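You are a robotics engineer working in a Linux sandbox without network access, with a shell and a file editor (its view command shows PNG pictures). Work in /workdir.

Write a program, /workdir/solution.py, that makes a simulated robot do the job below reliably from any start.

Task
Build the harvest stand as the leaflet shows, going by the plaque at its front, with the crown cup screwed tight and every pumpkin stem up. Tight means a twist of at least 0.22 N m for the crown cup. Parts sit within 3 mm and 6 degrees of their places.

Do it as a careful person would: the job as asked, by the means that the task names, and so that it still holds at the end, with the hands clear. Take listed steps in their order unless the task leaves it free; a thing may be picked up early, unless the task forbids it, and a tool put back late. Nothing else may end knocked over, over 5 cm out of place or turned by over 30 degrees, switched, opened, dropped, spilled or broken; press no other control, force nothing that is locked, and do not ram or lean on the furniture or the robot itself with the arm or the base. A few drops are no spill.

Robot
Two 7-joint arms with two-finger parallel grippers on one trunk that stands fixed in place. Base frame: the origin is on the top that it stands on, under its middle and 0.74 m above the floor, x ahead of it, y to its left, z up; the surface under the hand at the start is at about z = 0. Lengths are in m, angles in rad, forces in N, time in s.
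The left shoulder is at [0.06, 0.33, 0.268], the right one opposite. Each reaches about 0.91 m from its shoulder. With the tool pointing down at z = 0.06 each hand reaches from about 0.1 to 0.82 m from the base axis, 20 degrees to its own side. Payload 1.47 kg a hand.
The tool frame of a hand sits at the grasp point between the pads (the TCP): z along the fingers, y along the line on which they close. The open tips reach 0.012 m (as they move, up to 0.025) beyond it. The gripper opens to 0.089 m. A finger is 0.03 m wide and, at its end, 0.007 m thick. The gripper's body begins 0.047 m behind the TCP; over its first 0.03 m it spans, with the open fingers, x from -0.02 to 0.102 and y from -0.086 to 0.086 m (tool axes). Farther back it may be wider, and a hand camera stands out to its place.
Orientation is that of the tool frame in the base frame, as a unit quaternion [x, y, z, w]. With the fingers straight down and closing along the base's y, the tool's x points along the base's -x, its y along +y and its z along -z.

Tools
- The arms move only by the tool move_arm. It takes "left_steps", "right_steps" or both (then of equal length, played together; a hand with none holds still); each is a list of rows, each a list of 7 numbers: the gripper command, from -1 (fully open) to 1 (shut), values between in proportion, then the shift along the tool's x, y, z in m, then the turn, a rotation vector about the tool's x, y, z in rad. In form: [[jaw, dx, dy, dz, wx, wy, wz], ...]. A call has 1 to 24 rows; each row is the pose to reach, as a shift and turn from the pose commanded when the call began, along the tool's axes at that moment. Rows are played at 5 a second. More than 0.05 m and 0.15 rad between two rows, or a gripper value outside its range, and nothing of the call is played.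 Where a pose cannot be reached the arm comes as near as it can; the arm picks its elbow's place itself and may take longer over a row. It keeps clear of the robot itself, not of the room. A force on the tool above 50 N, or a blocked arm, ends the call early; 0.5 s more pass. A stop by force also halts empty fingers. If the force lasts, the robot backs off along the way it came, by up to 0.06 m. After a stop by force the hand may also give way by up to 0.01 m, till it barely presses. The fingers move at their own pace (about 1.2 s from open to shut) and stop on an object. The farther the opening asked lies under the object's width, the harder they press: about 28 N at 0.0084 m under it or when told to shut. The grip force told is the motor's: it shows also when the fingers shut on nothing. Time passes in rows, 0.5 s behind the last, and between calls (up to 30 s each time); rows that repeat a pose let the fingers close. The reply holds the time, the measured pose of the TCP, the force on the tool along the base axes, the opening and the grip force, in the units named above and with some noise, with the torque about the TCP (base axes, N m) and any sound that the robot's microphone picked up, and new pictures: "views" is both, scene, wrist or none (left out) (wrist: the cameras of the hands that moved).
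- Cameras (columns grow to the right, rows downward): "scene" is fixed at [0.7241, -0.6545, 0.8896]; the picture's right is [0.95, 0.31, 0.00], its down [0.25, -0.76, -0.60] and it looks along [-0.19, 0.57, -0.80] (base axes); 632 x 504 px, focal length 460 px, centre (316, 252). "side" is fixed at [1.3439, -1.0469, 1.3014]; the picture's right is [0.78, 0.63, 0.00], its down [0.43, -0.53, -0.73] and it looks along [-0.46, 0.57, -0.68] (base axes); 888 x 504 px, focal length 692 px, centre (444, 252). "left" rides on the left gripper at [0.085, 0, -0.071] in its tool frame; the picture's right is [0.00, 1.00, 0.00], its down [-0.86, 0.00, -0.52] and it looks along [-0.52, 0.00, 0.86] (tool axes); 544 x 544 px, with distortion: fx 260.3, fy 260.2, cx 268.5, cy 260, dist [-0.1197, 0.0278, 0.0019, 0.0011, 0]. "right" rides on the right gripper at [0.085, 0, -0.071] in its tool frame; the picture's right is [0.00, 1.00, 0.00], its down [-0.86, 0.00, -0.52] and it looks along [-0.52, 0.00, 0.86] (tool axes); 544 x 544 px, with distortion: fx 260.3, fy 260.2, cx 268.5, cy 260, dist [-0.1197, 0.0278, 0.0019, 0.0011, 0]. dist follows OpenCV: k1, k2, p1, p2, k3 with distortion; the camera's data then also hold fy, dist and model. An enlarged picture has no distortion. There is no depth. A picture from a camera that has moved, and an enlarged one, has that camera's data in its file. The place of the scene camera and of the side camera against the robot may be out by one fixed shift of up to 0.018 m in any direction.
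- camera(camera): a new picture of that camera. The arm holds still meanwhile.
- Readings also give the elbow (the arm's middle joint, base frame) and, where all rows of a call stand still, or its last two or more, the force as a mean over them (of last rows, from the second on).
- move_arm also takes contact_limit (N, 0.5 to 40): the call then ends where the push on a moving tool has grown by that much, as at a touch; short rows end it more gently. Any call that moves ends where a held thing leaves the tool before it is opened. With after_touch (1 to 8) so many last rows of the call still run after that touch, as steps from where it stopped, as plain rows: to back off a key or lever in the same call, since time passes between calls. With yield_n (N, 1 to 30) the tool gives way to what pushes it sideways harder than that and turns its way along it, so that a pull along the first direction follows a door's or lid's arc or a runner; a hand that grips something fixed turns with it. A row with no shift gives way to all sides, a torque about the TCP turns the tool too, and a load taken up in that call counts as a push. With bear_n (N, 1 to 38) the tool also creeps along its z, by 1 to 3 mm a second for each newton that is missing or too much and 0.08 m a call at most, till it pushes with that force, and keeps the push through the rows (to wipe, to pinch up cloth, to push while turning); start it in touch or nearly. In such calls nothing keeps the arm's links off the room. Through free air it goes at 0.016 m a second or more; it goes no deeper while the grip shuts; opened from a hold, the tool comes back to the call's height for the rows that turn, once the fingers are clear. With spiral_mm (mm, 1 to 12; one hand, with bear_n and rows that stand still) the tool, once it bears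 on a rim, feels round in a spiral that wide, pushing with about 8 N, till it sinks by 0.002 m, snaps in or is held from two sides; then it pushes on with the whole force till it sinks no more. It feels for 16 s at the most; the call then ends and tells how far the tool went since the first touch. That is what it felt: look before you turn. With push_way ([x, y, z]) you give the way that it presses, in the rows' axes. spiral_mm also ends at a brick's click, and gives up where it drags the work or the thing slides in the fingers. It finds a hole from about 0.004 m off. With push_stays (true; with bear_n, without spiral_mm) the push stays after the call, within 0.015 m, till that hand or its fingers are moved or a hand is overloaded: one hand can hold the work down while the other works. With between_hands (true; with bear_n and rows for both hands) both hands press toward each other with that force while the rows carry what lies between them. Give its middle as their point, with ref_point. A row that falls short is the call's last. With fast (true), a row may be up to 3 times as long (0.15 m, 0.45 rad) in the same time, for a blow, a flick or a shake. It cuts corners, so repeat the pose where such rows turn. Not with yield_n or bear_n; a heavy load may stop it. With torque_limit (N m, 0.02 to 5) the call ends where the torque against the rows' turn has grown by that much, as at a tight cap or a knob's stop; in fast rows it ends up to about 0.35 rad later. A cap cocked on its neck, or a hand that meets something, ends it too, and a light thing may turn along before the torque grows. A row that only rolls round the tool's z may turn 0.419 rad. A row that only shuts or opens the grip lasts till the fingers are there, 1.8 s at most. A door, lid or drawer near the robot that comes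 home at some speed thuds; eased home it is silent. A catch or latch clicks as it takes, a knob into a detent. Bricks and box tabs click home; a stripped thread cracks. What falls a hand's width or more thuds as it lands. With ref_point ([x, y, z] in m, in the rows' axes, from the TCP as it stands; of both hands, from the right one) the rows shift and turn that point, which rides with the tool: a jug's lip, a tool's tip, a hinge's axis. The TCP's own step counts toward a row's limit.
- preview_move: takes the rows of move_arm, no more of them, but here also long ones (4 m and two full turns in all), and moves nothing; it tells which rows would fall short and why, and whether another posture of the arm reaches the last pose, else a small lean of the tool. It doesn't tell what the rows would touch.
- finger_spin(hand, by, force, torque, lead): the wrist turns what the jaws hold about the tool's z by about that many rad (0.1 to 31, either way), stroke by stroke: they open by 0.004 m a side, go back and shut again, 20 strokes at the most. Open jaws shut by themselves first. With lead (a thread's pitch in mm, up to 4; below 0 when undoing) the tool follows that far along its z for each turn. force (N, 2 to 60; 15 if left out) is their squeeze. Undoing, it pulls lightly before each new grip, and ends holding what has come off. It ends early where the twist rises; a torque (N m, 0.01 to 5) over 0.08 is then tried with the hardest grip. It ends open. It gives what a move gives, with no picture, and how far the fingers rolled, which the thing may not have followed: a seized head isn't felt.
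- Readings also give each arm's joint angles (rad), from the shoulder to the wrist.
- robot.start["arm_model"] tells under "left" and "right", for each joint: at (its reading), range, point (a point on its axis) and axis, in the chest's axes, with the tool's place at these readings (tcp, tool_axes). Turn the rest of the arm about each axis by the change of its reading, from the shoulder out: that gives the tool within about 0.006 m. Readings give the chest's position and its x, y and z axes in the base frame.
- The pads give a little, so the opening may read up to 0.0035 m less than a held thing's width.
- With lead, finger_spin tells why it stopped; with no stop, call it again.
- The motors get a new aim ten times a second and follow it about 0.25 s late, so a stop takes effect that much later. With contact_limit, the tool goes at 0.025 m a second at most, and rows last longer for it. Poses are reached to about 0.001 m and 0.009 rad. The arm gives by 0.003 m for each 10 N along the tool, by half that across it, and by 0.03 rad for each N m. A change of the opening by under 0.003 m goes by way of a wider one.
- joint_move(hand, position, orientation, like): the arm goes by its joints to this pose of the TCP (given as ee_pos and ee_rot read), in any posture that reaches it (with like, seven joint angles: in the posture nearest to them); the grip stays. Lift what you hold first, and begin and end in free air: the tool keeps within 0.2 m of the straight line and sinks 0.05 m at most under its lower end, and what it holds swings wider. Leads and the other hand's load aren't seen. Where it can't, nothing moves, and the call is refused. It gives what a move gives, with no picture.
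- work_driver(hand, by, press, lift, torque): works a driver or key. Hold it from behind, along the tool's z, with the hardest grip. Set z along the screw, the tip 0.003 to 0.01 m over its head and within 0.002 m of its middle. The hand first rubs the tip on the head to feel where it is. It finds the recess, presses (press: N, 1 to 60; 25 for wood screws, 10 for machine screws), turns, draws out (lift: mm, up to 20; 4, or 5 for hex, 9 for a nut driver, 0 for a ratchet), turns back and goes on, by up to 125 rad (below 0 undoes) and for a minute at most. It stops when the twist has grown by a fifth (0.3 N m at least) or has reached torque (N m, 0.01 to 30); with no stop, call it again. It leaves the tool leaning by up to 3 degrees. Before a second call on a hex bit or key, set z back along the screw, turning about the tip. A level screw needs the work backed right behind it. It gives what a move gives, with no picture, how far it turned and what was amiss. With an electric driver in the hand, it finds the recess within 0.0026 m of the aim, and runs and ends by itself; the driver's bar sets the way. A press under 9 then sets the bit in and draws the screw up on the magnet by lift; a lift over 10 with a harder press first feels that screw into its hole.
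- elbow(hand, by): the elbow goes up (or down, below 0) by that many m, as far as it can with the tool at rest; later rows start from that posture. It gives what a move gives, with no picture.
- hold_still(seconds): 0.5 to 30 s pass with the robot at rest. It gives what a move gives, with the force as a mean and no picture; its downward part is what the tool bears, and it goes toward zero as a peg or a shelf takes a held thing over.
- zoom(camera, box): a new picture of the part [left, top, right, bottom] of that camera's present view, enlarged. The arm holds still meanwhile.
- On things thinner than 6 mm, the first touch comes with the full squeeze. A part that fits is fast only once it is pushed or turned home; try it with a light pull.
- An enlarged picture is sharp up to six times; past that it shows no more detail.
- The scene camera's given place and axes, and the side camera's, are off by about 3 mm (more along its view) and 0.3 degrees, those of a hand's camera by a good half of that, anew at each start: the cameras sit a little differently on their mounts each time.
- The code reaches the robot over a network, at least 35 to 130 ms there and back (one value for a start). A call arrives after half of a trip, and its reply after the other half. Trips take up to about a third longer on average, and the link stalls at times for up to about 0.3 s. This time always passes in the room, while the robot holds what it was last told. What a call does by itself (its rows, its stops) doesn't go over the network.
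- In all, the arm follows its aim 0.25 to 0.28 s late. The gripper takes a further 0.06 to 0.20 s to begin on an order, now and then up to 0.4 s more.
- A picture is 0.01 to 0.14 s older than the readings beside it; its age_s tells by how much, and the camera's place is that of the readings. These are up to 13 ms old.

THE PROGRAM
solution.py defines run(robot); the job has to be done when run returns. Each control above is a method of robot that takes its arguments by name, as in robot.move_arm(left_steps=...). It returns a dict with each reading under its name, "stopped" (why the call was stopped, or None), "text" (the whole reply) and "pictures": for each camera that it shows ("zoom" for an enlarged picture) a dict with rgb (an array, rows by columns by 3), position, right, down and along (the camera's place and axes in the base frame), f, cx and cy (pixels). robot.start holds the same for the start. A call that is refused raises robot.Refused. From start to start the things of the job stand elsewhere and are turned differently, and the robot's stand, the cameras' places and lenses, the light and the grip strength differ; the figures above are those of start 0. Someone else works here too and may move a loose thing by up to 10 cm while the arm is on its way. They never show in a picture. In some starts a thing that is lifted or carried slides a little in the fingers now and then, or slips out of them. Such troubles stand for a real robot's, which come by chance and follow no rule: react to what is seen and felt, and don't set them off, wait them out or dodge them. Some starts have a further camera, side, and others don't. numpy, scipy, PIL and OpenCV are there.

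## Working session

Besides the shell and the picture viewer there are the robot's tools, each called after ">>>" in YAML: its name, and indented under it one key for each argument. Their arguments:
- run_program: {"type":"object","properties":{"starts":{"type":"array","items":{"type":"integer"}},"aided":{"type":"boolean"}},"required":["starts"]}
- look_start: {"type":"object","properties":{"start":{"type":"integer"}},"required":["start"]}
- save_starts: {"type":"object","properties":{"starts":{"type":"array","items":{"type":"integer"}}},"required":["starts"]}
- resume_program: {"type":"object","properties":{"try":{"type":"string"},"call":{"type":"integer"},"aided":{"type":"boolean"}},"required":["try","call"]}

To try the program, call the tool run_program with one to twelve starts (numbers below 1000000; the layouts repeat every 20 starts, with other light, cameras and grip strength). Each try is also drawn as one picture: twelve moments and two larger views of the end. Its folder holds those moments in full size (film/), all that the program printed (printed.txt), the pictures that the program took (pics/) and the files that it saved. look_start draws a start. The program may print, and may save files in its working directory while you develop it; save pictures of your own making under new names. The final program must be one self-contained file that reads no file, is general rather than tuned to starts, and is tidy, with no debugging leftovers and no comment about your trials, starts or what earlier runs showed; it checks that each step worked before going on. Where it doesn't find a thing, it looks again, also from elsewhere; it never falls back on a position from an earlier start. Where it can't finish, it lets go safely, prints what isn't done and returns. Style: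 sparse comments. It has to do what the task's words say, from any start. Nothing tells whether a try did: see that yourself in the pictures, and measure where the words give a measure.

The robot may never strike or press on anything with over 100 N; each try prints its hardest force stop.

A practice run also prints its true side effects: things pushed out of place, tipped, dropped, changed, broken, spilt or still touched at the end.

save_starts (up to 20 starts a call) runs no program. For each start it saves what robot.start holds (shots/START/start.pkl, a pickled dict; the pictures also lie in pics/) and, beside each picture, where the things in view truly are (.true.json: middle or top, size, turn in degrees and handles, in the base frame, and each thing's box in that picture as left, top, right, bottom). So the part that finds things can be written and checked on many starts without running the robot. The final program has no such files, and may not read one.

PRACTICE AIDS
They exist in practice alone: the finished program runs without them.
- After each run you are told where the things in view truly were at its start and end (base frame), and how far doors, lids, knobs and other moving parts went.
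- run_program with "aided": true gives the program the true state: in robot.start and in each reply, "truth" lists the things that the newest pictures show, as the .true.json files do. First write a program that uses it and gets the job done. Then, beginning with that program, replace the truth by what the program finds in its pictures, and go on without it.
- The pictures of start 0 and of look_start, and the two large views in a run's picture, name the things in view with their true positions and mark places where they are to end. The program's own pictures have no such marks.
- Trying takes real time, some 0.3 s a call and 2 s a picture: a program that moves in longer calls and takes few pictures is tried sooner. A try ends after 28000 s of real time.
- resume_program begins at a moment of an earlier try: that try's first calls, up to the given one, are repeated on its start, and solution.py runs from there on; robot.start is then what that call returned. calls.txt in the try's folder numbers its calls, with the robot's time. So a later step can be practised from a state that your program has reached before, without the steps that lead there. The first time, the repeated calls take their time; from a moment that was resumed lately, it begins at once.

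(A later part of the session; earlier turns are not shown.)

```bash
cd /workdir; cat src/1_geom.py src/2_kit.py src/3_view.py
```

```text
"""Builds the harvest stand of the leaflet, working from the hand cameras."""
from copy import copy
from dataclasses import dataclass
from functools import cached_property
from itertools import product

import cv2
import numpy as np
from scipy.ndimage import gaussian_filter1d, grey_dilation, maximum_filter1d
from scipy.optimize import least_squares
from scipy.spatial.transform import Rotation

PI = np.pi
UP = np.array([0.0, 0.0, 1.0])


# ---------------------------------------------------------------- geometry

def pose(position, rotvec=(0, 0, 0)):
    T = np.eye(4)
    T[:3, :3] = cv2.Rodrigues(np.array(rotvec, float))[0]
    T[:3, 3] = position
    return T


def upright(x, y, z, yaw=0.0):
    return pose([x, y, z], [0, 0, yaw])


def hand_pose(position, yaw, tilt=0.0):
    """Fingers down, camera towards yaw; a positive tilt leans the wrist away from the camera."""
    return pose(position, [0, 0, yaw]) @ np.diag([1.0, -1, -1, 1]) @ pose([0, 0, 0], [0, tilt, 0])


def hand_angles(T):
    return np.arctan2(T[0, 1], -T[1, 1]), np.arctan2(T[2, 0], -T[2, 2])


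def raised(T, dz):
    return pose([0, 0, dz]) @ T


def apply(T, points):
    return np.asarray(points) @ T[:3, :3].T + T[:3, 3]


def inverse(T):
    return np.linalg.inv(T)


def yaw_of(T):
    return np.arctan2(T[1, 0], T[0, 0])


def turn_of(T):
    return Rotation.from_matrix(T[:3, :3]).as_rotvec()


def wrap(angle, period=2 * PI):
    return (angle + period / 2) % period - period / 2


def heading(angle):
    return np.stack([np.cos(angle), np.sin(angle), 0 * angle], -1)


def norm(v):
    return np.linalg.norm(v, axis=-1)


def unit(v):
    return v / np.maximum(norm(v), 1e-12)[..., None]


def circle(r, z, n=48):
    return r * heading(np.arange(n) * 2 * PI / n) + z * UP


def square(half, z):
    return np.array([[half, half, z], [-half, half, z], [-half, -half, z], [half, -half, z]])


def lathe(*profile):
    return np.vstack([circle(r, z) for r, z in profile])


def prism(half, z0, z1):
    return np.vstack([square(half, z0), square(half, z1)])


def between(A, B, n):
    """n poses leading from A (left out) to B."""
    turn = turn_of(inverse(A) @ B)
    return [pose(s * (B[:3, 3] - A[:3, 3])) @ A @ pose([0, 0, 0], s * turn)
            for s in np.arange(1, n + 1) / n]


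# ---------------------------------------------------------------- the kit

MAT_TOP = 0.008
BASE_TOP = 0.024
POST_TOP, STUD_TOP = 0.1911, 0.206
BORE = 0.00875
LEANS = (0.0, -0.13, -0.26, 0.17, 0.33, 0.48)


@dataclass(frozen=True, eq=False)
class Kind:
    """A part's shape, in a frame at the middle of its foot."""
    name: str
    radius: float
    height: float
    solids: tuple          # convex pieces, as vertices
    skin: str = "grey"     # the colour that it has from all sides
    rims: tuple = ()       # closed edges that show from above
    soles: tuple = ()      # and from below
    rings: tuple = ()      # brass rings: bearing, distance, mean radius
    ring_wall: float = 0.0
    ring_height: float = 0.0
    marks: tuple = ()      # colours and points that have them when it stands, the main colour first
    crest: tuple = ()      # a colour at its top, its points, and the least cosine of the view that shows them
    ribs: tuple = ()       # meridians along which creases may run
    floor: float = 0.0     # height at which other parts stand on or in it
    width: float = 0.0     # between the pads
    pinch: float = 0.0     # height at which the pads hold it
    tilts: tuple = LEANS   # leans of the hand that suit it
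    grain: float = 0.001   # how far its true outline may stray from this shape
    is_square: bool = False

    @property
    def middle(self):
        return np.vstack(self.solids)[:, 2].max() / 2 * UP


def pumpkin(name, skin, radius, bulge, height, stem, pinch, marks):
    def profile(angles, sink):
        return zip(radius - bulge + (bulge - sink) * np.cos(angles), height / 2 + (height / 2 - sink) * np.sin(angles))

    ribs = np.stack([circle(r, z) for r, z in profile(np.linspace(-1.75, 1.75, 15), 0.0015)], 1)
    crest = "stem" if skin == "grey" else "not orange", circle(0.002, height + stem / 3, 6), 0.2
    return Kind(name, radius, height + stem, (lathe(*profile(np.linspace(-PI / 2, PI / 2, 13), 0.0)),), skin,
                marks=marks, crest=crest, ribs=tuple(ribs), width=2 * radius, pinch=pinch, grain=0.002)


def spacer(name, width, height, pinch, tilts):
    half = width / 2 - 0.0003
    return Kind(name, 0.707 * width, height, (prism(half, 0, height),), "brown",
                rims=(square(half, height), square(BORE, height)), soles=(square(half, 0), square(BORE, 0)),
                marks=(("wood", circle(width / 4 + 0.006, height, 12)), ("hole", circle(0.005, height, 8))),
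                width=width, pinch=pinch, tilts=tilts, is_square=True)


BASE = Kind("stand base", 0.119, BASE_TOP,
            (prism(0.00775, BASE_TOP, POST_TOP), lathe((0.00375, POST_TOP), (0.00375, 0.2052), (0.003, STUD_TOP))),
            rims=(circle(0.003, STUD_TOP),), floor=BASE_TOP, ring_wall=0.00245, ring_height=0.0056,
            rings=tuple((k * PI / 3, 0.085, 0.02195 if k % 2 else 0.02895) for k in range(6)))
POT = Kind("thumb pot", 0.026, 0.046,
           (lathe((0.0175, 0), (0.025, 0.0385)), lathe((0.026, 0.0385), (0.026, 0.045), (0.025, 0.046))),
           rims=(circle(0.0225, 0.046),), soles=(circle(0.0175, 0),), floor=0.005, width=0.052, pinch=0.040,
           marks=(("pale", circle(0.024, 0.045, 12)), ("grey", circle(0.007, 0.042, 8)),
                  ("grey", circle(0.002, 0.042, 4))))
PLUG = Kind("thyme plug", 0.021, 0.081, (lathe((0.0135, 0), (0.0147, 0.002), (0.0206, 0.0438)),), "dark",
            rims=(circle(0.0179, 0.0475), circle(0.0206, 0.0438)), width=0.0412, pinch=0.048,
            marks=(("green", circle(0.009, 0.072, 12)),), crest=("green", circle(0.011, 0.068, 24), -0.6))
WHITE = pumpkin("white pumpkin", "grey", 0.026, 0.0145, 0.0368, 0.006, 0.022,
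                (("pale", circle(0.018, 0.028, 12)), ("stem", circle(0.002, 0.040, 4))))
LONG = spacer("long spacer", 0.036, 0.095, 0.081, (0.7,))
DECK = Kind("round deck", 0.082, 0.012, (prism(0.0137, 0.008, 0.024),),
            rims=(square(0.0137, 0.024), square(BORE, 0.024)), floor=0.008, ring_wall=0.002, ring_height=0.0047,
            rings=tuple((k * PI / 2, 0.0545, 0.0247) for k in range(4)),
            width=0.028, pinch=0.0225, tilts=(0.5,), is_square=True)
CUP = Kind("candle cup", 0.0225, 0.022,
           (lathe((0.020, 0), (0.0223, 0.0036), (0.0223, 0.0205), (0.0213, 0.022)),), "yellow",
           rims=(circle(0.0167, 0.022), circle(0.0213, 0.022)), floor=0.004, width=0.045, pinch=0.020,
           marks=(("yellow", circle(0.0195, 0.021, 16)),))
CANDLE = Kind("candle", 0.015, 0.046,
              (lathe((0.0135, 0), (0.015, 0.0015), (0.015, 0.044), (0.0135, 0.046)),), "yellow",
              rims=(circle(0.0135, 0.046),), soles=(circle(0.0135, 0),), width=0.030, pinch=0.036,
              marks=(("yellow", circle(0.011, 0.015, 8)), ("wax", circle(0.010, 0.045, 8))))
ORANGE = pumpkin("orange pumpkin", "orange", 0.0218, 0.0098, 0.0307, 0.009, 0.023,
                 (("orange", circle(0.016, 0.020, 16)),))
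SHORT = spacer("short spacer", 0.028, 0.050, 0.044, (0.0, 0.25, 0.5, 0.7))
CROWN = Kind("crown cup", 0.0275, 0.031,
             (lathe((0.0133, 0), (0.0133, 0.015)), lathe((0.022, 0.015), (0.0271, 0.0205), (0.0271, 0.030))), "yellow",
             rims=(circle(0.0243, 0.031),), soles=(circle(0.0133, 0),), floor=0.0205, width=0.055, pinch=0.026,
             tilts=(0.0, 0.25, 0.5), marks=(("yellow", np.vstack([circle(0.025, 0.029, 16), circle(0.01, 0.029, 4)])),))
KIT = {DECK: 1, POT: 3, PLUG: 3, WHITE: 3, ORANGE: 3, CANDLE: 2, CROWN: 1, CUP: 2, LONG: 1, SHORT: 1}


# ---------------------------------------------------------------- pictures

PLATE_CAST = (0.11, 0.09)
OPPONENT = np.array([[0.35, 0.45, 0.2], [1.5, -1.5, 0], [0, 1.5, -1.5]], np.float32).T


class View:
    """One picture with its camera. For a hand camera, arm supplies the corrections that are known."""

    def __init__(self, picture, arm=None):
        self.rgb = picture["rgb"].astype(np.float32)
        self.focal = float(picture["f"]), float(picture.get("fy", picture["f"]))
        self.centre = float(picture["cx"]), float(picture["cy"])
        self.dist = picture.get("dist")
        axes = np.array([picture["right"], picture["down"], picture["along"]]).T
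        self.nominal = pose(picture["position"], Rotation.from_matrix(axes).as_rotvec())
        self.mount, self.cast, self.tool, self.gap = np.eye(4), PLATE_CAST, None, 0.0
        self.hiders, self.fields = [], {}
        if arm:
            self.nominal[:3, 3] -= arm.camera_shift
            self.mount, self.cast, self.gap = arm.mount, arm.cast, arm.gap
            self.tool = self.nominal @ inverse(arm.camera)

    @property
    def frame(self):
        return self.nominal @ self.mount

    @property
    def eye(self):
        return self.frame[:3, 3]

    def project(self, points, frame=None):
        return self.through_lens(*np.moveaxis(apply(inverse(self.frame if frame is None else frame), points), -1, 0))

    def project_shifted(self, points, shifts):
        """Pixels of all the points (columns) at all the shifts (rows)."""
        points, shifts = apply(inverse(self.frame), points).T, (shifts @ self.frame[:3, :3]).T
        return self.through_lens(*points.astype(np.float32, "C")[:, None] + shifts.astype(np.float32, "C")[..., None])

    def through_lens(self, x, y, z):
        depth = np.maximum(z, 1e-3)
        x, y = np.clip(x / depth, -4, 4), np.clip(y / depth, -4, 4)
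        if self.dist is not None:
            k1, k2, p1, p2, k3 = self.dist
            r = x * x + y * y
            gain = 1 + r * (k1 + r * (k2 + r * k3))
            x, y = (x * gain + 2 * p1 * x * y + p2 * (r + 2 * x * x),
                    y * gain + p1 * (r + 2 * y * y) + 2 * p2 * x * y)
        return np.stack([x * self.focal[0] + self.centre[0], y * self.focal[1] + self.centre[1]], -1)

    def scale(self, point):
        """Pixels per metre near a point."""
        return self.focal[0] / max(apply(inverse(self.frame), point)[2], 0.03)

    def sample(self, pixels, image=None):
        image = self.rgb if image is None else image
        flat = pixels.reshape(-1, 2).astype(np.float32)
        rows = np.pad(flat, ((0, -len(flat) % 1024 + 1024), (0, 0))).reshape(-1, 1024, 2)
        values = cv2.remap(image, rows, None, cv2.INTER_LINEAR, borderMode=cv2.BORDER_REPLICATE)
        values = values.reshape((-1,) + image.shape[2:])[:len(flat)]
        return values.reshape(pixels.shape[:-1] + image.shape[2:])

    @cached_property
    def colours(self):
        """How much each pixel is of each colour, judged against the cast of the base plate."""
        logs = np.log(cv2.GaussianBlur(self.rgb, (0, 0), 0.8) + 8)
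        red = logs[..., 0] - logs[..., 1] - float(self.cast[0])
        warm = logs[..., 1] - logs[..., 2] - float(self.cast[1])
        size = int(0.035 * self.scale(self.eye * [1, 1, 0] + 0.04 * UP)) | 1
        light = logs[..., 1] - cv2.blur(logs[..., 1], (4 * size, 4 * size))
        dip = cv2.morphologyEx(logs[..., 1], cv2.MORPH_CLOSE, np.ones((size, size))) - logs[..., 1]
        grey = ramp(warm + red, 0.26, 0.12) * ramp(red, -0.2, -0.12)
        yellow = ramp(warm, 0.33, 0.5) * ramp(red, -0.1, -0.02) * ramp(red, 0.38, 0.28)
        orange = ramp(warm, 0.35, 0.5) * ramp(red, 0.25, 0.35)
        return {"grey": grey, "pale": grey * ramp(light, -0.1, 0.2), "dark": ramp(light, -0.1, -0.4),
                "stem": ramp(warm, 0.12, 0.28) * ramp(warm, 0.7, 0.58) * ramp(red, 0.32, 0.22),
                "yellow": yellow, "wax": yellow * ramp(light, -0.1, 0.25),
                "green": ramp(warm, 0.25, 0.4) * ramp(red, -0.02, -0.1),
                "orange": orange, "not orange": 1 - orange, "brown": ramp(red, 0.02, 0.1) * (1 - yellow) * (1 - orange),
                "wood": ramp(warm, 0.08, 0.18) * ramp(warm, 0.52, 0.42) * ramp(light, -0.5, -0.2),
                "hole": ramp(dip, 0.25, 0.7) * ramp(warm, 0.55, 0.42) * ramp(light, -0.2, -0.6)}

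    def edge_field(self, width):
        """For each pixel, how clear an edge of that width runs there, times cosine and sine of twice its direction."""
        if width not in self.fields:
            soft = cv2.GaussianBlur(self.rgb, (0, 0), width) @ OPPONENT
            gain = width / 8 / (soft[..., :1] + 30)
            x, y = cv2.Sobel(soft, -1, 1, 0) * gain, cv2.Sobel(soft, -1, 0, 1) * gain
            xx, yy, xy = (x * x).sum(-1), (y * y).sum(-1), (x * y).sum(-1)
            strength = np.sqrt(xx + yy) + 1e-6
            self.fields[width] = np.stack([xx - yy, 2 * xy], -1) / (strength * (strength + 0.02))[..., None]
        return self.fields[width]

    def shows(self, points, hiders=()):
        """Which points lie in the picture and behind neither the hand nor one of the hiders (upright cylinders)."""
        points = np.asarray(points)
        pixels = self.project(points)
        seen = np.all((pixels > 3) & (pixels < np.array(self.rgb.shape[1::-1]) - 4), -1)
        if self.tool is not None:
            to_tool = inverse(self.tool)
            eye = apply(to_tool, self.eye)
            rays = apply(to_tool, points) - eye + 1e-9
            for low, high in gripper_boxes(self.gap):
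                a, b = (low - eye) / rays, (high - eye) / rays
                enter, leave = np.minimum(a, b).max(-1), np.maximum(a, b).min(-1)
                seen &= (enter > leave) | (enter > 1) | (leave < 0)
        rays = self.eye - points + 1e-9
        for x, y, radius, low, high in [*self.hiders, *hiders]:
            aside = [x, y] - points[..., :2]
            first = np.maximum((low - points[..., 2]) / rays[..., 2], 0)
            last = (high - points[..., 2]) / rays[..., 2]
            nearest = np.clip(np.sum(aside * rays[..., :2], -1) / norm(rays[..., :2]) ** 2, first, last)
            seen &= (last < first) | (norm(aside - nearest[..., None] * rays[..., :2]) > radius)
        return seen


def finger_reach(gap):
    return np.sqrt(0.055 ** 2 - (min(gap, 0.089) / 2 - 0.009) ** 2) - 0.0295


def gripper_boxes(gap):
    """Fingers, knuckles and body as boxes (low and high corner) in the tool frame."""
    half, tip = gap / 2, finger_reach(gap)
    finger = [([-0.016, half, tip - 0.05], [0.016, half + 0.008, tip]),
              ([-0.010, half, tip - 0.05], [0.010, half + 0.014, tip - 0.011]),
              ([-0.015, half, -0.047], [0.015, half + 0.022, tip - 0.04]),
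              ([-0.008, half, -0.075], [0.008, 0.060 + 0.6 * half, tip - 0.056])]
    boxes = [np.sort(np.array(box) * [1, side, 1], 0) for box in finger for side in (1, -1)]
    return boxes + [np.array([[-0.023, -0.052, -0.07], [0.023, 0.052, -0.047]])]


def ramp(x, zero, one):
    return np.clip((x - zero) / (one - zero), 0, 1)


def yellowness(rgb):
    return (rgb[..., 1] - rgb[..., 2]) / (rgb[..., 1] + 10)


def ground_grid(centre, reach, step, z):
    offsets = np.arange(-round(reach / step), round(reach / step) + 1) * step
    x, y = np.meshgrid(centre[0] + offsets, centre[1] + offsets)
    return np.stack([x, y, np.full_like(x, z)], -1)


def find_rings(view, kind, centre, reach, z):
    """Best upright pose for a plate with brass rings near centre, and how clearly they show."""
    step = 0.002 if reach > 0.2 else 0.001
    margin = round(kind.radius / step)
    grid = ground_grid(centre, reach + margin * step, step, z + kind.floor + kind.ring_height / 2)
    flat = np.clip(yellowness(view.sample(view.project(grid))), -0.1, 0.6)
    seen = view.shows(grid)
    size = len(grid) - 2 * margin

    def shifted(image, offset):
        move = np.float32([[1, 0, -offset[0] / step], [0, 1, -offset[1] / step]])
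        return cv2.warpAffine(image, move, image.shape[::-1], borderMode=cv2.BORDER_REPLICATE)

    ridges = {radius: 0 for _, _, radius in kind.rings}
    for way in circle(1, 0, 24):
        ridge = flat - np.maximum(shifted(flat, 0.006 * way), shifted(flat, -0.006 * way))
        ridge = np.clip(ridge, -0.15, 0.15) * seen
        for radius in ridges:
            ridges[radius] += shifted(ridge, radius * way) / (24 * 0.15 * len(kind.rings))
    best = (-1.0, None)
    for yaw in np.arange(0, PI / 2 if kind.is_square else 2 * PI / 3, 0.02):
        total = 0
        for bearing, distance, radius in kind.rings:
            col, row = margin + np.round(distance / step * heading(yaw + bearing)[:2]).astype(int)
            total = total + ridges[radius][row:row + size, col:col + size]
        row, col = np.unravel_index(total.argmax(), total.shape)
        if total[row, col] > best[0]:
            best = (float(total[row, col]), upright(*grid[row + margin, col + margin, :2], z, yaw))
    return best


def resample(loop, spacing):
    """Evenly spaced points and tangents along a closed polygon."""
    sides = np.roll(loop, -1, 0) - loop
    ends = np.cumsum(norm(sides))
    at = np.arange(spacing / 2, ends[-1], spacing)
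    k = np.searchsorted(ends, at)
    tangents = unit(sides[k])
    return loop[k] + sides[k] - (ends[k] - at)[:, None] * tangents, tangents


def outline(view, kind, T, spacing=0.0015):
    """Visible edges of a part: points in its own frame, outward picture normals, and which are brass rings."""
    eye = apply(inverse(T), view.eye)
    curves, hulls = [], []
    for solid in kind.solids:
        pixels = view.project(apply(T, solid)).astype(np.float32)
        order = cv2.convexHull(pixels, returnPoints=False)[:, 0]
        hulls.append(pixels[order])
        curves.append(resample(solid[order], spacing))
    for k, (points, tangents) in enumerate(curves):
        pixels = view.project(apply(T, points))
        keep = np.ones(len(points), bool)
        for hull in hulls[:k] + hulls[k + 1:]:
            keep &= np.array([cv2.pointPolygonTest(hull, tuple(p), False) < 0 for p in pixels], bool)
        curves[k] = (points[keep], tangents[keep])
    curves += [resample(rim, spacing) for rim in kind.rims if eye[2] > rim[0, 2]]
    curves += [resample(sole, spacing) for sole in kind.soles if eye[2] < 0]
    if kind.is_square and T[2, 2] < 0.9:
        curves += [resample(np.array([corner, corner + kind.height * UP]), 2 * spacing)
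                   for corner in kind.solids[0][:4] if np.all(eye[:2] / corner[:2] > 1)]
    if kind.is_square and eye[2] > kind.height:
        points, tangents = resample(square(BORE, 0), spacing / 2)
        through = np.abs(points + (eye - points) * kind.rims[0][0, 2] / eye[2])[:, :2].max(1) < BORE
        curves.append((points[through], tangents[through]))
    plain = sum(len(points) for points, _ in curves)
    for bearing, distance, radius in kind.rings:
        for side in (1, -1):
            ways = circle(1, 0)
            points = distance * heading(bearing) + (radius + side * kind.ring_wall / 2) * ways
            wall_hidden = side * np.sum((eye - points) * ways, 1) < 0
            points[:, 2] = kind.floor + kind.ring_height * wall_hidden
            curves.append((points, side * np.cross(ways, UP)))
    points, tangents = (np.vstack(c) for c in zip(*curves))
    along = unit(view.project(apply(T, points + 1e-4 * tangents)) - view.project(apply(T, points)))
    x, y, z = apply(T, 0.065 * UP)
    leaves = [(x, y, 0.017, z - 0.015, z + 0.015)] * (kind is PLUG)
    seen = view.shows(apply(T, points), leaves)
    return points[seen], (along[:, ::-1] * [1, -1])[seen], (np.arange(len(points)) >= plain)[seen]


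def nearest_edges(view, pixels, normals, brass, reach):
    """Distance along each normal to the likeliest edge, and a weight for it."""
    steps = np.arange(-np.ceil(reach) - 2, np.ceil(reach) + 2.1, 0.5)
    colours = view.sample(pixels[:, None] + steps[:, None] * normals[:, None])
    slope = gaussian_filter1d(colours @ OPPONENT, 2, axis=1, order=1)
    strength = norm(slope) / (colours.mean((1, 2))[:, None] + 30)
    strength[brass] = -gaussian_filter1d(yellowness(colours[brass]), 2, axis=1, order=1)
    before, peak, after = strength[:, :-2], strength[:, 1:-1], strength[:, 2:]
    merit = np.sqrt(np.maximum(peak, 0)) * np.exp(-0.5 * (steps[1:-1] / reach) ** 2)
    merit *= (peak > before) & (peak >= after)
    k = np.arange(len(pixels)), merit.argmax(1)
    nudge = 0.25 * (after[k] - before[k]) / np.maximum(2 * peak[k] - before[k] - after[k], 1e-9)
    weight = np.clip((peak[k] - 0.004) / 0.012, 0, 1) * (merit[k] > 0)
    return steps[1:-1][k[1]] + np.clip(nudge, -0.25, 0.25), weight


def fit(views, kind, T, freedoms, reaches=(0.003, 0.002, 0.001, 0.001), mount_spread=None):
    """Pulls a part's outline onto the pictures' edges.

    freedoms are rows of shift and turn in the part's frame, each as long as its likely error.
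    With mount_spread the camera's seat is fitted as well. Gives the pose and the share of the outline that matches.
    """
    freedoms = np.array(freedoms, float)
    n = len(freedoms)
    x = np.zeros(n if mount_spread is None else n + 6)

    def part_at(x):
        twist = x[:n] @ freedoms
        return T @ pose(twist[:3], twist[3:])

    def mount_at(x, view):
        return view.mount if mount_spread is None else pose(*(x[n:] * mount_spread).reshape(2, 3))

    def pixels_at(x, view, points):
        return view.project(apply(part_at(x), points), view.nominal @ mount_at(x, view))

    match = 0.0
    for reach in reaches:
        rows = []
        for view in views:
            points, normals, brass = outline(view, kind, part_at(x))
            if len(points) < 10:
                return T, 0.0
            pixels = pixels_at(x, view, points)
            window = max(reach * view.scale(apply(part_at(x), points.mean(0))), 2.0)
            offset, weight = nearest_edges(view, pixels, normals, brass, window)
            slopes = [np.sum((pixels_at(x + d, view, points) - pixels) * normals, 1) / 0.01
                      for d in 0.01 * np.eye(len(x))]
            rows.append((np.array(slopes).T * 3 / window, offset * 3 / window, weight))
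        J, offset, weight = (np.concatenate(r) for r in zip(*rows))
        step = np.zeros(len(x))
        for _ in range(8):
            w = 0.3 * weight / (1 + (offset - J @ step) ** 2)
            step = np.linalg.solve((J.T * w) @ J + np.eye(len(x)), (J.T * w) @ offset - x)
        x = x + step
        match = float(np.mean(weight * (np.abs(offset - J @ step) < 1.5)))
        for view in views:
            view.mount = mount_at(x, view)
    return part_at(x), match


def doubled(directions):
    x, y = np.moveaxis(directions, -1, 0)
    return np.stack([x * x - y * y, 2 * x * y], -1).astype(np.float32)


def creasing(view, field, ribs, shifts):
    """How clearly creases run along some of a pumpkin's meridians, for each of the shifts."""
    outward = unit(np.cross(np.gradient(ribs, axis=0), np.gradient(ribs, axis=1)))
    seen = (np.sum(outward * unit(view.eye - ribs), -1) > 0.25) & view.shows(ribs)
    across = -doubled(unit(np.gradient(view.project(ribs), axis=1)))[seen]
    edges = np.sum(view.sample(view.project_shifted(ribs[seen], shifts), field) * across, -1)
    along_ribs = edges @ np.eye(len(ribs), dtype=np.float32)[np.nonzero(seen)[0]] / 8
    return np.cbrt(np.mean(np.maximum(along_ribs, 0) ** 3, 1)) / 0.35


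def likeness(view, kind, T, shifts, grain):
    """How well the picture's edges and colours fit the part at T, for each of the shifts."""
    points, normals, _ = outline(view, kind, T, max(0.002, 2.5 * grain))
    if len(points) < 10:
        return np.zeros(len(shifts))
    field = view.edge_field(max(round(2 * grain * view.scale(T[:3, 3])) / 2, 1.0))
    edges = view.sample(view.project_shifted(apply(T, points), shifts), field)
    score = edges.reshape(len(shifts), -1) @ doubled(normals).ravel() / len(points)
    if kind.ribs:
        score *= creasing(view, field, apply(T, kind.ribs), shifts)
    if kind.crest:
        colour, points, least = kind.crest
        if unit(view.eye - apply(T, points[0])) @ T[:3, 2] < least:
            return 0.7 * score
        score *= 0.4 + 0.6 * view.sample(view.project_shifted(apply(T, points), shifts), view.colours[colour]).mean(1)
    return score


def sweep(views, kind, poses, shifts, grain=0.0004):
    """Each pose at the shift where it looks most like the pictures, as (score, pose), the best first."""
    found = []
    for T in poses:
        scores = np.mean([likeness(view, kind, T, shifts, grain) for view in views], 0)
        found.append((float(scores.max()), pose(shifts[scores.argmax()]) @ T))
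    return sorted(found, key=lambda result: -result[0])


def on_table(kind):
    freedoms = np.diag([0.01, 0.01, 0, 0, 0, 0.2])
    return freedoms[[0, 1, 5] if kind.is_square or kind.rings else [0, 1]]


def nearest_yaw(kind, T, former):
    """Of the yaws at which a part looks the same as at T, the nearest to that of its former pose."""
    return yaw_of(former) + wrap(yaw_of(T) - yaw_of(former), 2 * PI / 3 if kind is BASE else PI / 2)


def level_shifts(reach, step):
    return ground_grid([0, 0], reach, step, 0.0).reshape(-1, 3)


def pinpoint(view, kind, T, reach=0.009):
    """The exact pose of a part that stands within reach of T, and the share of its edges that match."""
    if kind.rings:
        return fit([view], kind, T, on_table(kind), np.geomspace(reach / 3, 0.001, 5))
    _, T = sweep([view], kind, [T], level_shifts(reach, 0.0006))[0]
    return fit([view], kind, T, on_table(kind), (kind.grain,) * 3)


def find_held(view, kind, T):
    """Likewise for a part that may have slid or pivoted between fingers that close along its y."""
    ray = unit(apply(inverse(T), view.eye) - kind.height / 2 * UP) * [1, 0, 1]
    across = np.cross(ray, [0, 1, 0])
    freedoms = [[*0.004 * across, 0, 0, 0], [0, 0.001, 0, 0, 0, 0]]
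    depths, pivots = [0.0], [0.0]
    if not kind.ribs:
        freedoms += [[*0.004 * ray, 0, 0, 0], [-0.1 * kind.pinch, 0, 0, 0, 0.1, 0]]
        depths, pivots = np.arange(-3, 4) * 0.002, np.arange(-2, 3) * 0.06
    if kind.is_square:
        freedoms += [[0, 0.01 * kind.pinch, 0, 0.01, 0, 0], [0, 0, 0, 0, 0, 0.01]]
    if kind.rings:
        return fit([view], kind, T, freedoms)
    shifts = np.array([a * across + b * ray for a in np.arange(-14, 15) * 0.0007 for b in depths])
    poses = [T @ pose(kind.pinch * UP, [0, pivot, 0]) @ pose(-kind.pinch * UP) for pivot in pivots]
    stayed = sweep([view], kind, [T], level_shifts(0.001, 0.0005))[0]
    slid = sweep([view], kind, poses, shifts @ T[:3, :3].T)[0]
    if stayed[0] > 0.8 * slid[0] and not kind.is_square:
        return fit([view], kind, stayed[1], 0.1 * on_table(kind), (kind.grain,) * 3)
    return fit([view], kind, slid[1], freedoms, (kind.grain,) * 3)


def colour_score(views, kind, feet):
    """How well the colours fit an upright part at each of these places."""
    total, count = 0.0, 0.0
    for view in views:
        middle = feet + kind.height / 2 * UP
        seen = view.shows(middle[..., None, :] + circle(kind.radius, 0, 4)).all(-1)
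        score = 1.0
        for colour, points in kind.marks:
            score = score * view.sample(view.project(feet[..., None, :] + points), view.colours[colour]).mean(-1)
        if not kind.is_square:
            around = circle(kind.radius + 0.006, 0, 12)
            beyond = (middle - view.eye) @ around.T > 0
            points = feet[..., None, :] + around + beyond[..., None] * kind.height * UP
            score = score * (1 - 0.8 * view.sample(view.project(points), view.colours[kind.marks[0][0]]).mean(-1))
        total, count = total + seen * score, count + seen
    return total / np.maximum(count, 1)


def find_upright(views, kind, centre, reach, z=MAT_TOP, most=5):
    """Upright parts of a kind near centre, as (score, pose), the best first."""
    if kind.rings:
        score, T = max((find_rings(view, kind, centre, reach, z) for view in views), key=lambda found: found[0])
        return [(score, fit(views, kind, T, on_table(kind))[0])] if score > 0.25 else []
    step = 0.003 if reach > 0.05 else 0.0015
    grid = ground_grid(centre, reach, step, z)
    scores = cv2.GaussianBlur(colour_score(views, kind, grid), (0, 0), 0.003 / step)
    found = []
    for _ in range(most):
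        peak = np.unravel_index(scores.argmax(), scores.shape)
        if scores[peak] < 0.15:
            break
        foot = grid[peak]
        scores[norm(grid - foot) < 0.03] = 0
        showing = [view for view in views if view.shows(foot + kind.height / 2 * UP)]
        yaws = np.arange(4) * PI / 8 if kind.is_square else [0.0]
        fits = [fit(showing, kind, upright(*foot, yaw), on_table(kind), (0.004, 0.003, 0.002, 0.002)) for yaw in yaws]
        T, match = max(fits, key=lambda result: result[1])
        found.append((float(np.sqrt(colour_score(showing, kind, T[:3, 3]) * match)), T))
    return sorted(found, key=lambda result: -result[0])


def stereo_points(first, second):
    """Points above the table, from two pictures whose cameras stand side by side along x."""
    step = 0.0025
    grid = ground_grid(first.eye, 1.0, step, 0.0)
    flats = [view.sample(view.project(grid), np.sqrt(255 * view.rgb[..., 1])).astype(np.uint8)
             for view in (first, second)]
    matcher = cv2.StereoSGBM_create(-16, 96, 7, 400, 1600, disp12MaxDiff=1, uniquenessRatio=25,
                                    speckleWindowSize=600, speckleRange=1)
    shift = matcher.compute(*flats) / 16 * step
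    detail = cv2.blur(np.abs(cv2.Sobel(flats[0], cv2.CV_32F, 1, 0)), (7, 7))
    sure = (shift > 0) & (detail > 12)
    grid, shift = grid[sure], shift[sure, None]
    points = grid + shift / (shift + norm(second.eye - first.eye)) * (first.eye - grid)
    return points[first.shows(points) & second.shows(points)]
```

```bash
cd /workdir; cat src/4_arm.py src/5_plan.py
```

```text
# ---------------------------------------------------------------- the arms

OPEN = 0.089
HIGH = 0.34
PAD = 0.012
HOP = 6
CAMERA_SEAT = (0.085, 0.0, -0.071)
UPPER_ARM, FOREARM = 0.2977, 0.351


class Trouble(Exception):
    """Something did not work and may be tried again."""


class GiveUp(Exception):
    """The job cannot be finished."""


class Arm:
    def __init__(self, robot, readings, name):
        self.robot, self.readings, self.name = robot, readings, name
        self.side = 1 if name == "left" else -1
        self.model = {key: np.array(value) for key, value in robot.start["arm_model"][name].items()}
        self.chest = pose(robot.start["chest position"])
        self.shoulder = apply(self.chest, self.model["point"][0])
        self.opening, self.loaded = OPEN, False
        self.room_behind = 0.0
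        self.mount, self.cast = np.eye(4), PLATE_CAST
        given = View(robot.start["pictures"][name]).nominal
        self.camera = pose(CAMERA_SEAT, turn_of(inverse(self.tool) @ given))
        self.camera_shift = given[:3, 3] - apply(self.tool, CAMERA_SEAT)
        self.lens = View(robot.start["pictures"][name], self)

    def read(self, what):
        return np.array(self.readings[f"{self.name}_{what}"])

    @property
    def tool(self):
        return pose(self.read("ee_pos"), Rotation.from_quat(self.read("ee_rot")).as_rotvec())

    @property
    def gap(self):
        return float(self.read("finger_gap"))

    def call(self, control, **arguments):
        reply = getattr(self.robot, control)(**arguments)
        self.readings.update(reply)
        if self.loaded and self.gap < self.opening + 0.004:
            self.loaded = False
            raise Trouble(f"the {self.name} hand is empty")
        return reply

    def look(self, points=None):
        """A picture of the hand camera, enlarged on the given points if there are any."""
        size = np.array(self.lens.rgb.shape[1::-1])
        pixels = np.array([0 * size, size]) if points is None else self.view_from(self.tool).project(points)
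        pixels = np.clip(pixels, 0, size)
        half = max(np.ptp(pixels, axis=0).max() / 2, size.max() / 12)
        if half < 0.45 * size.min():
            middle = np.clip((pixels.min(0) + pixels.max(0)) / 2, half, size - half)
            box = np.r_[middle - half, middle + half].tolist()
            view = View(self.call("zoom", camera=self.name, box=box)["pictures"]["zoom"], self)
        else:
            view = View(self.call("camera", camera=self.name)["pictures"][self.name], self)
        self.readings[f"{self.name}_ee_pos"] = view.tool[:3, 3]
        self.readings[f"{self.name}_ee_rot"] = Rotation.from_rotvec(turn_of(view.tool)).as_quat()
        return view

    def view_from(self, T):
        """The camera as it would stand with the tool at T."""
        view = copy(self.lens)
        view.tool, view.nominal, view.mount, view.gap = T, T @ self.camera, self.mount, self.gap
        return view

    def rows(self, poses):
        jaw = float(np.clip(1 - 2 * self.opening / OPEN, -1, 1))
        steps = [inverse(self.tool) @ T for T in poses]
        return {f"{self.name}_steps": [[jaw] + T[:3, 3].tolist() + turn_of(T).tolist() for T in steps]}

    def play(self, poses, **options):
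        """Moves through the poses; gives the reason if that was cut short."""
        while poses:
            rows, last = [], self.tool
            while poses and len(rows) < 24:
                step = inverse(last) @ poses[0]
                n = int(max(norm(step[:3, 3]) / 0.048, norm(turn_of(step)) / 0.14)) + 1
                last = between(last, poses[0], n)[0]
                if norm(turn_of(inverse(self.tool) @ last)) > 1.8:
                    break
                rows.append(last)
                poses = poses[1:] if n == 1 else poses
            stopped = self.call("move_arm", **self.rows(rows), **options)["stopped"]
            if stopped:
                return stopped
        return None

    def bearing(self, position):
        return np.arctan2(position[1] - self.shoulder[1], position[0] - self.shoulder[0])

    def wrist(self, T):
        """The wrist's centre and its roll for a tool pose, with the elbow up."""
        axis = T[:3, 2]
        flange = T[:3, 3] - 0.247 * axis
        ahead = heading(self.bearing(flange)) - 0.4 * UP
        ahead = unit(ahead - (ahead @ axis) * axis)
        return flange - 0.076 * ahead, np.arctan2(ahead @ T[:3, 1], ahead @ T[:3, 0])

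    def strain(self, T):
        """Zero for an easy pose, above one where the arm is overstretched, overturned or leans far back."""
        centre, roll = self.wrist(T)
        span = centre - self.shoulder
        bend = (UPPER_ARM ** 2 + span @ span - FOREARM ** 2) / (2 * UPPER_ARM * norm(span))
        lean = np.arctan2(span[2], norm(span[:2])) + np.arccos(np.clip(bend, -1, 1)) + 0.177 - PI / 2
        return max(0, (norm(span) - 0.59) / 0.048, (0.22 - norm(span[:2])) / 0.05,
                   (abs(roll) - 2.4) / 0.45, (lean - 0.38 - self.room_behind) / 0.18)

    def crossing(self, A, B):
        """Level poses from under A to under B, HOP of them to a swing, rolling the wrist the way that it can."""
        a, b = ([self.bearing(T[:3, 3]), norm((T[:3, 3] - self.shoulder)[:2]), *hand_angles(T)] for T in (A, B))
        turn = self.wrist(B)[1] - self.wrist(A)[1] + b[0] - a[0]
        turn += wrap(b[2] - a[2] - turn)
        b[2] = a[2] + turn
        lean = max(abs(a[3]), abs(b[3]))
        swings = int(max(norm((B - A)[:2, 3]) / 0.22, abs(turn) * (0.3 + 1.5 * lean), abs(b[3] - a[3]) / 0.5)) + 1
        return [hand_pose(self.shoulder * [1, 1, 0] + reach * heading(bearing), yaw, tilt)
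                for bearing, reach, yaw, tilt in np.linspace(a, b, HOP * swings + 1)]

    def move(self, *poses, **options):
        """Moves through the poses and eases into the last."""
        last = poses[-1]
        back = ([self.tool, *poses][-2] - last)[:3, 3]
        easing = [pose(unit(back) * rest) @ last for rest in (0.012, 0.003) if norm(back) > 1.5 * rest]
        self.confirm(last, self.play([*poses[:-1], *easing, last, last], **options))

    def confirm(self, T, stopped):
        if stopped:
            raise Trouble(f"the {self.name} arm was stopped: {stopped}")
        if norm((self.tool - T)[:3, 3]) > 0.01:
            raise Trouble(f"the {self.name} arm fell short")

    def settle(self, T, point, within):
        """Corrects the pose until a point of the tool frame stands right over its place."""
        for _ in range(6):
            if np.abs(apply(self.tool, point) - apply(T, point))[:2].max() < within:
                break
            self.move(T)

    def set_opening(self, opening):
        self.opening, self.loaded = min(opening, OPEN), False
        self.play([self.tool] * 2)

    def grip(self, width):
        self.set_opening(width - 0.014)
        if not -0.008 < self.gap - width < 0.004:
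            raise Trouble(f"the {self.name} hand did not get a hold")
        self.loaded = True

    def tool_at(self, joints):
        T = self.chest
        for point, axis, turn in zip(self.model["point"], self.model["axis"], joints - self.model["at"]):
            T = T @ pose(point, turn * axis) @ pose(-point)
        return T @ pose(self.model["tcp"], Rotation.from_matrix(self.model["tool_axes"].T).as_rotvec())

    def swing(self, T):
        """Goes to T by the joints, ending with the elbow straight over the line from shoulder to wrist."""
        def miss(joints):
            error = inverse(T) @ self.tool_at(joints)
            return np.r_[error[:3, 3], 0.2 * turn_of(error), joints[2]]

        guess = [-self.side * self.bearing(T[:3, 3]), 0, 0, 1.8, 0, 1.3, self.side * self.wrist(T)[1]]
        try:
            reply = self.call("joint_move", hand=self.name, position=T[:3, 3].tolist(),
                              orientation=Rotation.from_matrix(T[:3, :3]).as_quat().tolist(),
                              like=least_squares(miss, guess).x.tolist())
        except self.robot.Refused as refusal:
            raise Trouble(f"the {self.name} arm found no way: {refusal}") from None
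        self.confirm(T, reply["stopped"])


# ---------------------------------------------------------------- keeping clear

WRIST = circle(0.05, -0.05, 8)
MAST = (-0.03, 0.0, 0.07, 0.0, 1.0)


@dataclass(eq=False)
class Part:
    kind: Kind
    pose: np.ndarray
    support: "Part" = None

    @property
    def foot(self):
        return self.pose[:3, 3]

    def cylinders(self):
        """Upright cylinders (x, y, radius, bottom, top) that hold the part."""
        x, y, z = self.foot
        body = [(x, y, self.kind.radius, z, z + self.kind.height)]
        if self.kind is BASE:
            return body + [(x, y, 0.010, z, z + POST_TOP), (x, y, 0.004, z, z + STUD_TOP)]
        return body + [(x, y, 0.018, z, z + 0.024)] * (self.kind is DECK)


def bounds(kind, T, margin=0.0):
    return apply(T, lathe((kind.radius + margin, -margin / 2), (kind.radius + margin, kind.height + margin / 2)))


def hand_points(gap):
    """Points over the hand, its camera and the wrist, in the tool frame."""
    boxes = gripper_boxes(gap) + [([-0.030, -0.052, -0.11], [0.030, 0.052, -0.09]),
                                  ([-0.056, -0.020, -0.11], [-0.030, 0.020, -0.08]),
                                  ([0.074, -0.013, -0.09], [0.108, 0.013, -0.062]),
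                                  ([0.045, -0.006, -0.10], [0.060, 0.006, -0.09])]
    clouds = [lathe((0.041, -0.13), (0.045, -0.17), (0.05, -0.21), (0.05, -0.28))[::3]]
    for low, high in boxes:
        axes = [np.linspace(a, b, int((b - a) / 0.025) + 2) for a, b in zip(low, high)]
        clouds.append(np.stack(np.meshgrid(*axes), -1).reshape(-1, 3))
    return np.vstack(clouds)


def clearance(points, cylinders):
    c = np.array(cylinders)
    aside = norm(points[:, None, :2] - c[:, :2]) - c[:, 2]
    return np.maximum(aside, points[:, 2:] - c[:, 4]).min()


def ceiling(points, cylinders, margin):
    c = np.array(cylinders)
    return ((norm(points[:, None, :2] - c[:, :2]) < c[:, 2] + margin) * c[:, 4]).max(1)


class Clutter:
    """A height map of what stands about and is not of the kit, such as the leaflet."""
    STEP, CORNER, SIZE = 0.01, np.array([-0.4, -1.0]), 200

    def __init__(self, points, parts):
        points = points[(points[:, 2] > 0.03) & (points[:, 2] < 0.3)]
        for part in parts:
            points = points[norm((points - part.foot)[:, :2]) > part.kind.radius + 0.03]
        heights, counts = np.zeros((2, self.SIZE, self.SIZE))
        np.maximum.at(heights, self.cells(points), points[:, 2])
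        np.add.at(counts, self.cells(points), 1)
        flanks = -2.5 * np.maximum(norm(ground_grid([0, 0], 0.12, self.STEP, 0.0)) - 0.025, 0)
        self.heights = grey_dilation(heights * (counts > 5), structure=flanks)

    def cells(self, points):
        return tuple(np.clip(np.round((points[:, :2] - self.CORNER) / self.STEP).astype(int), 0, self.SIZE - 1).T)

    def at(self, points):
        return self.heights[self.cells(points)]


def grip_pose(kind, foot, yaw, tilt):
    return hand_pose(foot + (kind.pinch + 0.01 * abs(tilt)) * UP, yaw, tilt) @ pose([0, 0, -PAD])
```

```bash
cd /workdir; cat src/6_bench.py
```

```text
# ---------------------------------------------------------------- the bench

MOUNT_SPREAD = np.array([0.003, 0.003, 0.004, 0.004, 0.004, 0.004])
NARROWING = (0.006, 0.004, 0.003, 0.002, 0.001, 0.0006, 0.0004)
POST_END = lathe((0.03, 0.16), (0.03, 0.215))


def dbg(*a):  #DBG
    print(len(globals().get("LOG", [])) - 1, *[np.round(x, 2).tolist() if isinstance(x, (np.ndarray, float)) else x for x in a], file=open("dbg.txt", "a"))  #DBG
class Bench:
    """What stands where, and how to get about and look at it."""

    def __init__(self, robot):
        self.robot = robot
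        readings = dict(robot.start)
        self.arms = [Arm(robot, readings, name) for name in ("left", "right")]
        self.parts = []
        self.base = None
        self.clutter = None
        self.held = None
        self.in_hand = None

    def loose(self, kind):
        return [part for part in self.parts if part.kind is kind and part.support is None]

    def missing(self):
        return {kind: n - sum(part.kind is kind for part in self.parts) for kind, n in KIT.items()}

    def shift(self, part, T):
        """Notes a new pose for a part and for all that it carries."""
        change = T @ inverse(part.pose)
        part.pose = T
        for other in self.parts:
            if other.support is part:
                self.shift(other, change @ other.pose)

    def obstacles(self, without=None):
        return [c for part in self.parts if part not in (without, self.held) for c in part.cylinders()]

    def nearer_arm(self, point):
        return min(self.arms, key=lambda arm: abs(norm((point - arm.shoulder)[:2]) - 0.45))

    def awkwardness(self, arm, T, body, cylinders, rise=0.0):
        """A cost for a pose that is cramped, or is hard to reach there or that much higher."""
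        robot = [MAST] + [(*a.shoulder[:2], *((0.065, 0.0, 0.34) if a is arm else (0.13, 0.0, 0.7))) for a in self.arms]
        points = np.vstack([apply(T, body), arm.wrist(T)[0] + WRIST])
        tight = max(0.0, 0.02 - clearance(points, robot + cylinders)) / 0.008
        buried = np.clip((self.clutter.at(points) - points[:, 2]).max() / 0.01, 0, 10) if self.clutter else 0.0
        strain = max(arm.strain(T), arm.strain(raised(T, rise)))
        return tight ** 2 + buried + 2 * strain + 20 * (strain > 1)

    # ---- moving

    def park(self, arm, swing=0.55):
        bearing = arm.side * swing
        self.glide(arm, hand_pose(arm.shoulder * [1, 1, 0] + 0.39 * heading(bearing) + HIGH * UP, bearing))

    def travel(self, arm, T):
        """Takes the other arm out of the way and goes to T."""
        other = next(a for a in self.arms if a is not arm)
        crowded = min(norm((P[:3, 3] - other.shoulder)[:2]) for P in (T, arm.tool)) < 0.4
        swing = min(PI / 2, 1.7 + other.side * wrap(yaw_of(self.base.pose), 2 * PI / 3)) if crowded else 0.55
        if other.side * other.bearing(other.tool[:3, 3]) < swing - 0.05 or other.tool[2, 3] < 0.3:
            self.park(other, swing)
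        self.glide(arm, T)

    def glide(self, arm, T):
        """Goes up, across and down to T, over whatever stands in the way."""
        way = arm.crossing(arm.tool, T)
        heights = np.full(len(way), HIGH)
        if self.clutter:
            body = hand_points(max(arm.gap, arm.opening))
            if self.held:
                body = np.vstack([body, bounds(self.held.kind, self.in_hand)[::3], self.in_hand[:3, 3]])
            for k, P in enumerate(way):
                points = np.vstack([apply(P, body), arm.wrist(P)[0] + WRIST])
                tops = np.maximum(ceiling(points, self.obstacles(), 0.03), self.clutter.at(points))
                heights[k] = min((np.maximum(tops, 0.07) + 0.03 - points[:, 2]).max(), HIGH)
        heights = np.maximum(maximum_filter1d(heights, 2 * HOP + 1), np.linspace(arm.tool[2, 3], T[2, 3], len(way)))
        heights = np.minimum(np.maximum.accumulate(heights), np.maximum.accumulate(heights[::-1])[::-1])
        if heights[0] > arm.tool[2, 3] + 0.005:
            arm.move(raised(way[0], heights[0]))
        for P, height in zip(way[HOP::HOP], heights[HOP::HOP]):
            arm.swing(raised(P, height))
        if heights[-1] > T[2, 3] + 0.002:
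            arm.move(T)

    def viewpoint(self, arm, target, yaw, height, standoff):
        """An easy pose with the camera about standoff from the target in the direction yaw."""
        def place(turn, extra, tilt):
            eye = [target[0], target[1], height] + (standoff + extra) * heading(yaw + turn)
            return hand_pose(eye, yaw + turn, tilt) @ pose(-arm.camera[:3, 3])

        def cost(option):
            turn, extra, tilt = option
            return 1.5 * self.awkwardness(arm, place(*option), body, self.obstacles()) + abs(turn) + 5 * abs(extra) + tilt

        body = hand_points(OPEN)
        return place(*min(product(np.arange(-12, 13) * 0.25, (-0.04, 0, 0.05, 0.1, 0.15), (0, 0.2, 0.4)), key=cost))

    # ---- looking

    def look_at(self, arm, part, margin=0.01, points=None):
        view = arm.look(bounds(part.kind, part.pose, margin) if points is None else points)
        return self.hide_others(view, part)

    def hide_others(self, view, part):
        view.hiders = []
        for other in self.parts:
            if other is self.held:
                other.pose = view.tool @ self.in_hand
            if other is not part:
                view.hiders += [(x, y, r + 0.001, low + 0.002, high) for x, y, r, low, high in other.cylinders()
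                                if high > part.foot[2] + 0.008]
        return view

    def calibrate(self, arm):
        """Measures the hand camera's seat and colour cast, and the base, from three sides of the post."""
        bearing = arm.bearing(self.base.foot)
        self.travel(arm, hand_pose(self.base.foot + HIGH * UP, bearing - arm.side * 2.0))
        score, guess = find_rings(arm.look(), BASE, self.base.foot, 0.14, 0.0)
        if score < 0.4:
            return False
        views = []
        for turn in (2.0, 0.0, -2.0):
            arm.swing(hand_pose(guess[:3, 3] + 0.255 * UP, bearing - arm.side * turn))
            views += [arm.look(apply(guess, POST_END)), arm.look(bounds(BASE, guess))]
        results = []
        for third in range(3):
            for view in views:
                view.mount = np.eye(4)
            turned = guess @ upright(0, 0, 0, third * 2 * PI / 3)
            results.append((*fit(views, BASE, turned, on_table(BASE), NARROWING, MOUNT_SPREAD), views[0].mount))
        self.base.pose, match, mount = max(results, key=lambda result: result[1])
        dbg("calib", arm.name, score, np.array([r[1] for r in results]), self.base.foot * 1000, np.degrees(yaw_of(self.base.pose)), mount[:3, 3] * 1000, turn_of(mount) * 1000)  #DBG
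        if match < 0.6:
            return False
        plate = apply(self.base.pose, circle(0.04, BASE_TOP))
        colour = np.median([view.sample(view.project(plate)) for view in views[1::2]], (0, 1))
        arm.mount, arm.cast = mount, -np.diff(np.log(colour + 8))
        return True

    def spot_base(self, views):
        _, T = max((find_rings(view, BASE, [0.45, 0.0], 0.45, 0.0) for view in views), key=lambda found: found[0])
        return T

    def register(self, views, centre, reach):
        """Adds the parts that the pictures show and that are still missing."""
        missing = self.missing()
        found = [(score + (kind is DECK), kind, T) for kind in KIT if missing[kind]
                 for score, T in find_upright(views, kind, centre, reach) if score > 0.55]
        for score, kind, T in sorted(found, key=lambda f: -f[0]):
            free = all(norm((T[:3, 3] - p.foot)[:2]) > 0.8 * (kind.radius + p.kind.radius) for p in self.parts)
            if missing[kind] and free:
                missing[kind] -= 1
                self.parts.append(Part(kind, T))
                if self.clutter: dbg("   registered", kind.name, T[:3, 3] * 1000, score)  #DBG

    @staticmethod
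    def scan(arm):
        first = arm.look()
        arm.move(pose([-0.035, 0, 0]) @ arm.tool)
        return stereo_points(arm.look(), first)

    def beside_base(self, side):
        return self.base.foot + 0.31 * heading(yaw_of(self.base.pose) + side * PI / 2)

    def survey(self):
        """Finds the base, the parts on both sides of it, and whatever else stands about."""
        scene = View(self.robot.start["pictures"]["scene"])
        self.base = Part(BASE, self.spot_base([scene] + [arm.lens for arm in self.arms]))
        self.parts = [self.base]
        for arm in self.arms:
            self.glide(arm, raised(arm.tool, max(HIGH - arm.tool[2, 3], 0)))
        points = []
        for arm in self.arms:
            for _ in range(3):
                if self.calibrate(arm):
                    break
                self.travel(arm, self.viewpoint(arm, [0.45, 0.0], 0.0, 0.48, 0.1))
                self.base.pose = self.spot_base([arm.look(), View(arm.call("camera", camera="scene")["pictures"]["scene"])])
            else:
                raise Trouble("the base of the stand was not found")
            front = yaw_of(self.base.pose)
            arm.room_behind = max((arm.shoulder - other.shoulder) @ heading(front) for other in self.arms)
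            self.travel(arm, self.viewpoint(arm, self.base.foot, front + arm.side * 0.6, 0.42, 0.1))
            points.append(self.scan(arm))
            target, views = self.beside_base(arm.side), []
            for turn in (-1.0, 0.3):
                self.travel(arm, self.viewpoint(arm, target, front + arm.side * turn, 0.45, 0.1))
                views.append(arm.look(target + circle(0.22, 0.05)))
                points.append(self.scan(arm))
            self.register(views, target, 0.27)
        self.clutter = Clutter(np.vstack(points), self.parts)
        dbg("missing", [k.name for k, n in self.missing().items() if n])  #DBG

    def confirm_plaque(self, arm):
        """The rings and the square post single out a front; the dark plaque has to be there."""
        for turn in (0.0, 0.4, -0.4):
            self.travel(arm, self.viewpoint(arm, self.base.foot, yaw_of(self.base.pose) + turn, 0.33, 0.27))
            rim = BASE.radius * heading(np.linspace(-0.6, 0.6, 48))
            rim = apply(self.base.pose, rim + np.linspace(0.006, 0.018, 7)[:, None, None] * UP)
            view = arm.look(rim.reshape(-1, 3))
            shade = view.sample(view.project(rim))[..., 2]
            ratio = np.median(shade[:, 18:30]) / np.median(np.delete(shade, np.s_[12:36], 1))
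            dbg("plaque", float(ratio))  #DBG
            if ratio < 0.7:
                return
        raise GiveUp("the plaque was not found")

    def search(self, centre, turn=0.0):
        """Looks round centre from two sides and brings the list of loose parts up to date."""
        arm, views = self.nearer_arm(centre), []
        arm.opening = OPEN
        for yaw in arm.bearing(centre) + turn + np.array([-0.65, 0.65]):
            self.travel(arm, self.viewpoint(arm, centre, yaw, 0.38, 0.09))
            views.append(arm.look(centre * [1, 1, 0] + circle(0.18, 0.05)))
        for part in [p for kind in KIT for p in self.loose(kind) if norm((p.foot - centre)[:2]) < 0.15]:
            found = find_upright(views, part.kind, part.foot, 0.012, part.foot[2], 1)
            if found and found[0][0] > 0.45:
                part.pose = found[0][1]
            else:
                dbg("   gone", part.kind.name, part.foot * 1000, found)  #DBG
                self.parts.remove(part)
        self.register(views, centre, 0.18)

    def find(self, kind, last_seen=None):
        """A loose part of this kind, the nearest to the stand; if none is known it is looked for."""
        places = [] if last_seen is None else [last_seen]
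        side = 1 if kind in (POT, PLUG, WHITE) else -1
        places += [self.beside_base(-side), self.base.foot, self.beside_base(side)]
        for turn, centre in product((0.0, 1.3, -1.3), places):
            if not self.loose(kind):
                self.search(centre + abs(turn) * 0.07 * heading(yaw_of(self.base.pose) + turn), turn)
        if not self.loose(kind):
            raise GiveUp(f"no {kind.name} was found")
        return min(self.loose(kind), key=lambda part: norm(part.foot - self.base.foot))

    def find_stand(self, arm):
        """Finds the stand anew by the rings of its upper plate."""
        plate = next((p for p in self.parts if p.kind is DECK and p.support), self.base)
        for turn in (0.0, 0.9, -0.9):
            yaw = arm.bearing(plate.foot) + turn
            aside = 0.15 * (self.held in self.loose(DECK)) * heading(yaw + arm.side * PI / 2)
            self.travel(arm, hand_pose(self.base.foot + aside + HIGH * UP, yaw, 0.25))
            view = arm.look()
            score, T = find_rings(view, plate.kind, plate.foot, 0.13, plate.foot[2])
            T = upright(*T[:3, 3], nearest_yaw(plate.kind, T, plate.pose))
            before = self.base.pose
            self.shift(self.base, T @ inverse(plate.pose) @ before)
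            T, match = fit([self.look_at(arm, plate)], plate.kind, T, on_table(plate.kind), NARROWING[:5])
            dbg("   stand", score, match, T[:3, 3] * 1000)  #DBG
            self.shift(self.base, T @ inverse(plate.pose) @ self.base.pose if match > 0.5 else before)
            if match > 0.5:
                return
        raise Trouble("the stand was not found again")
```

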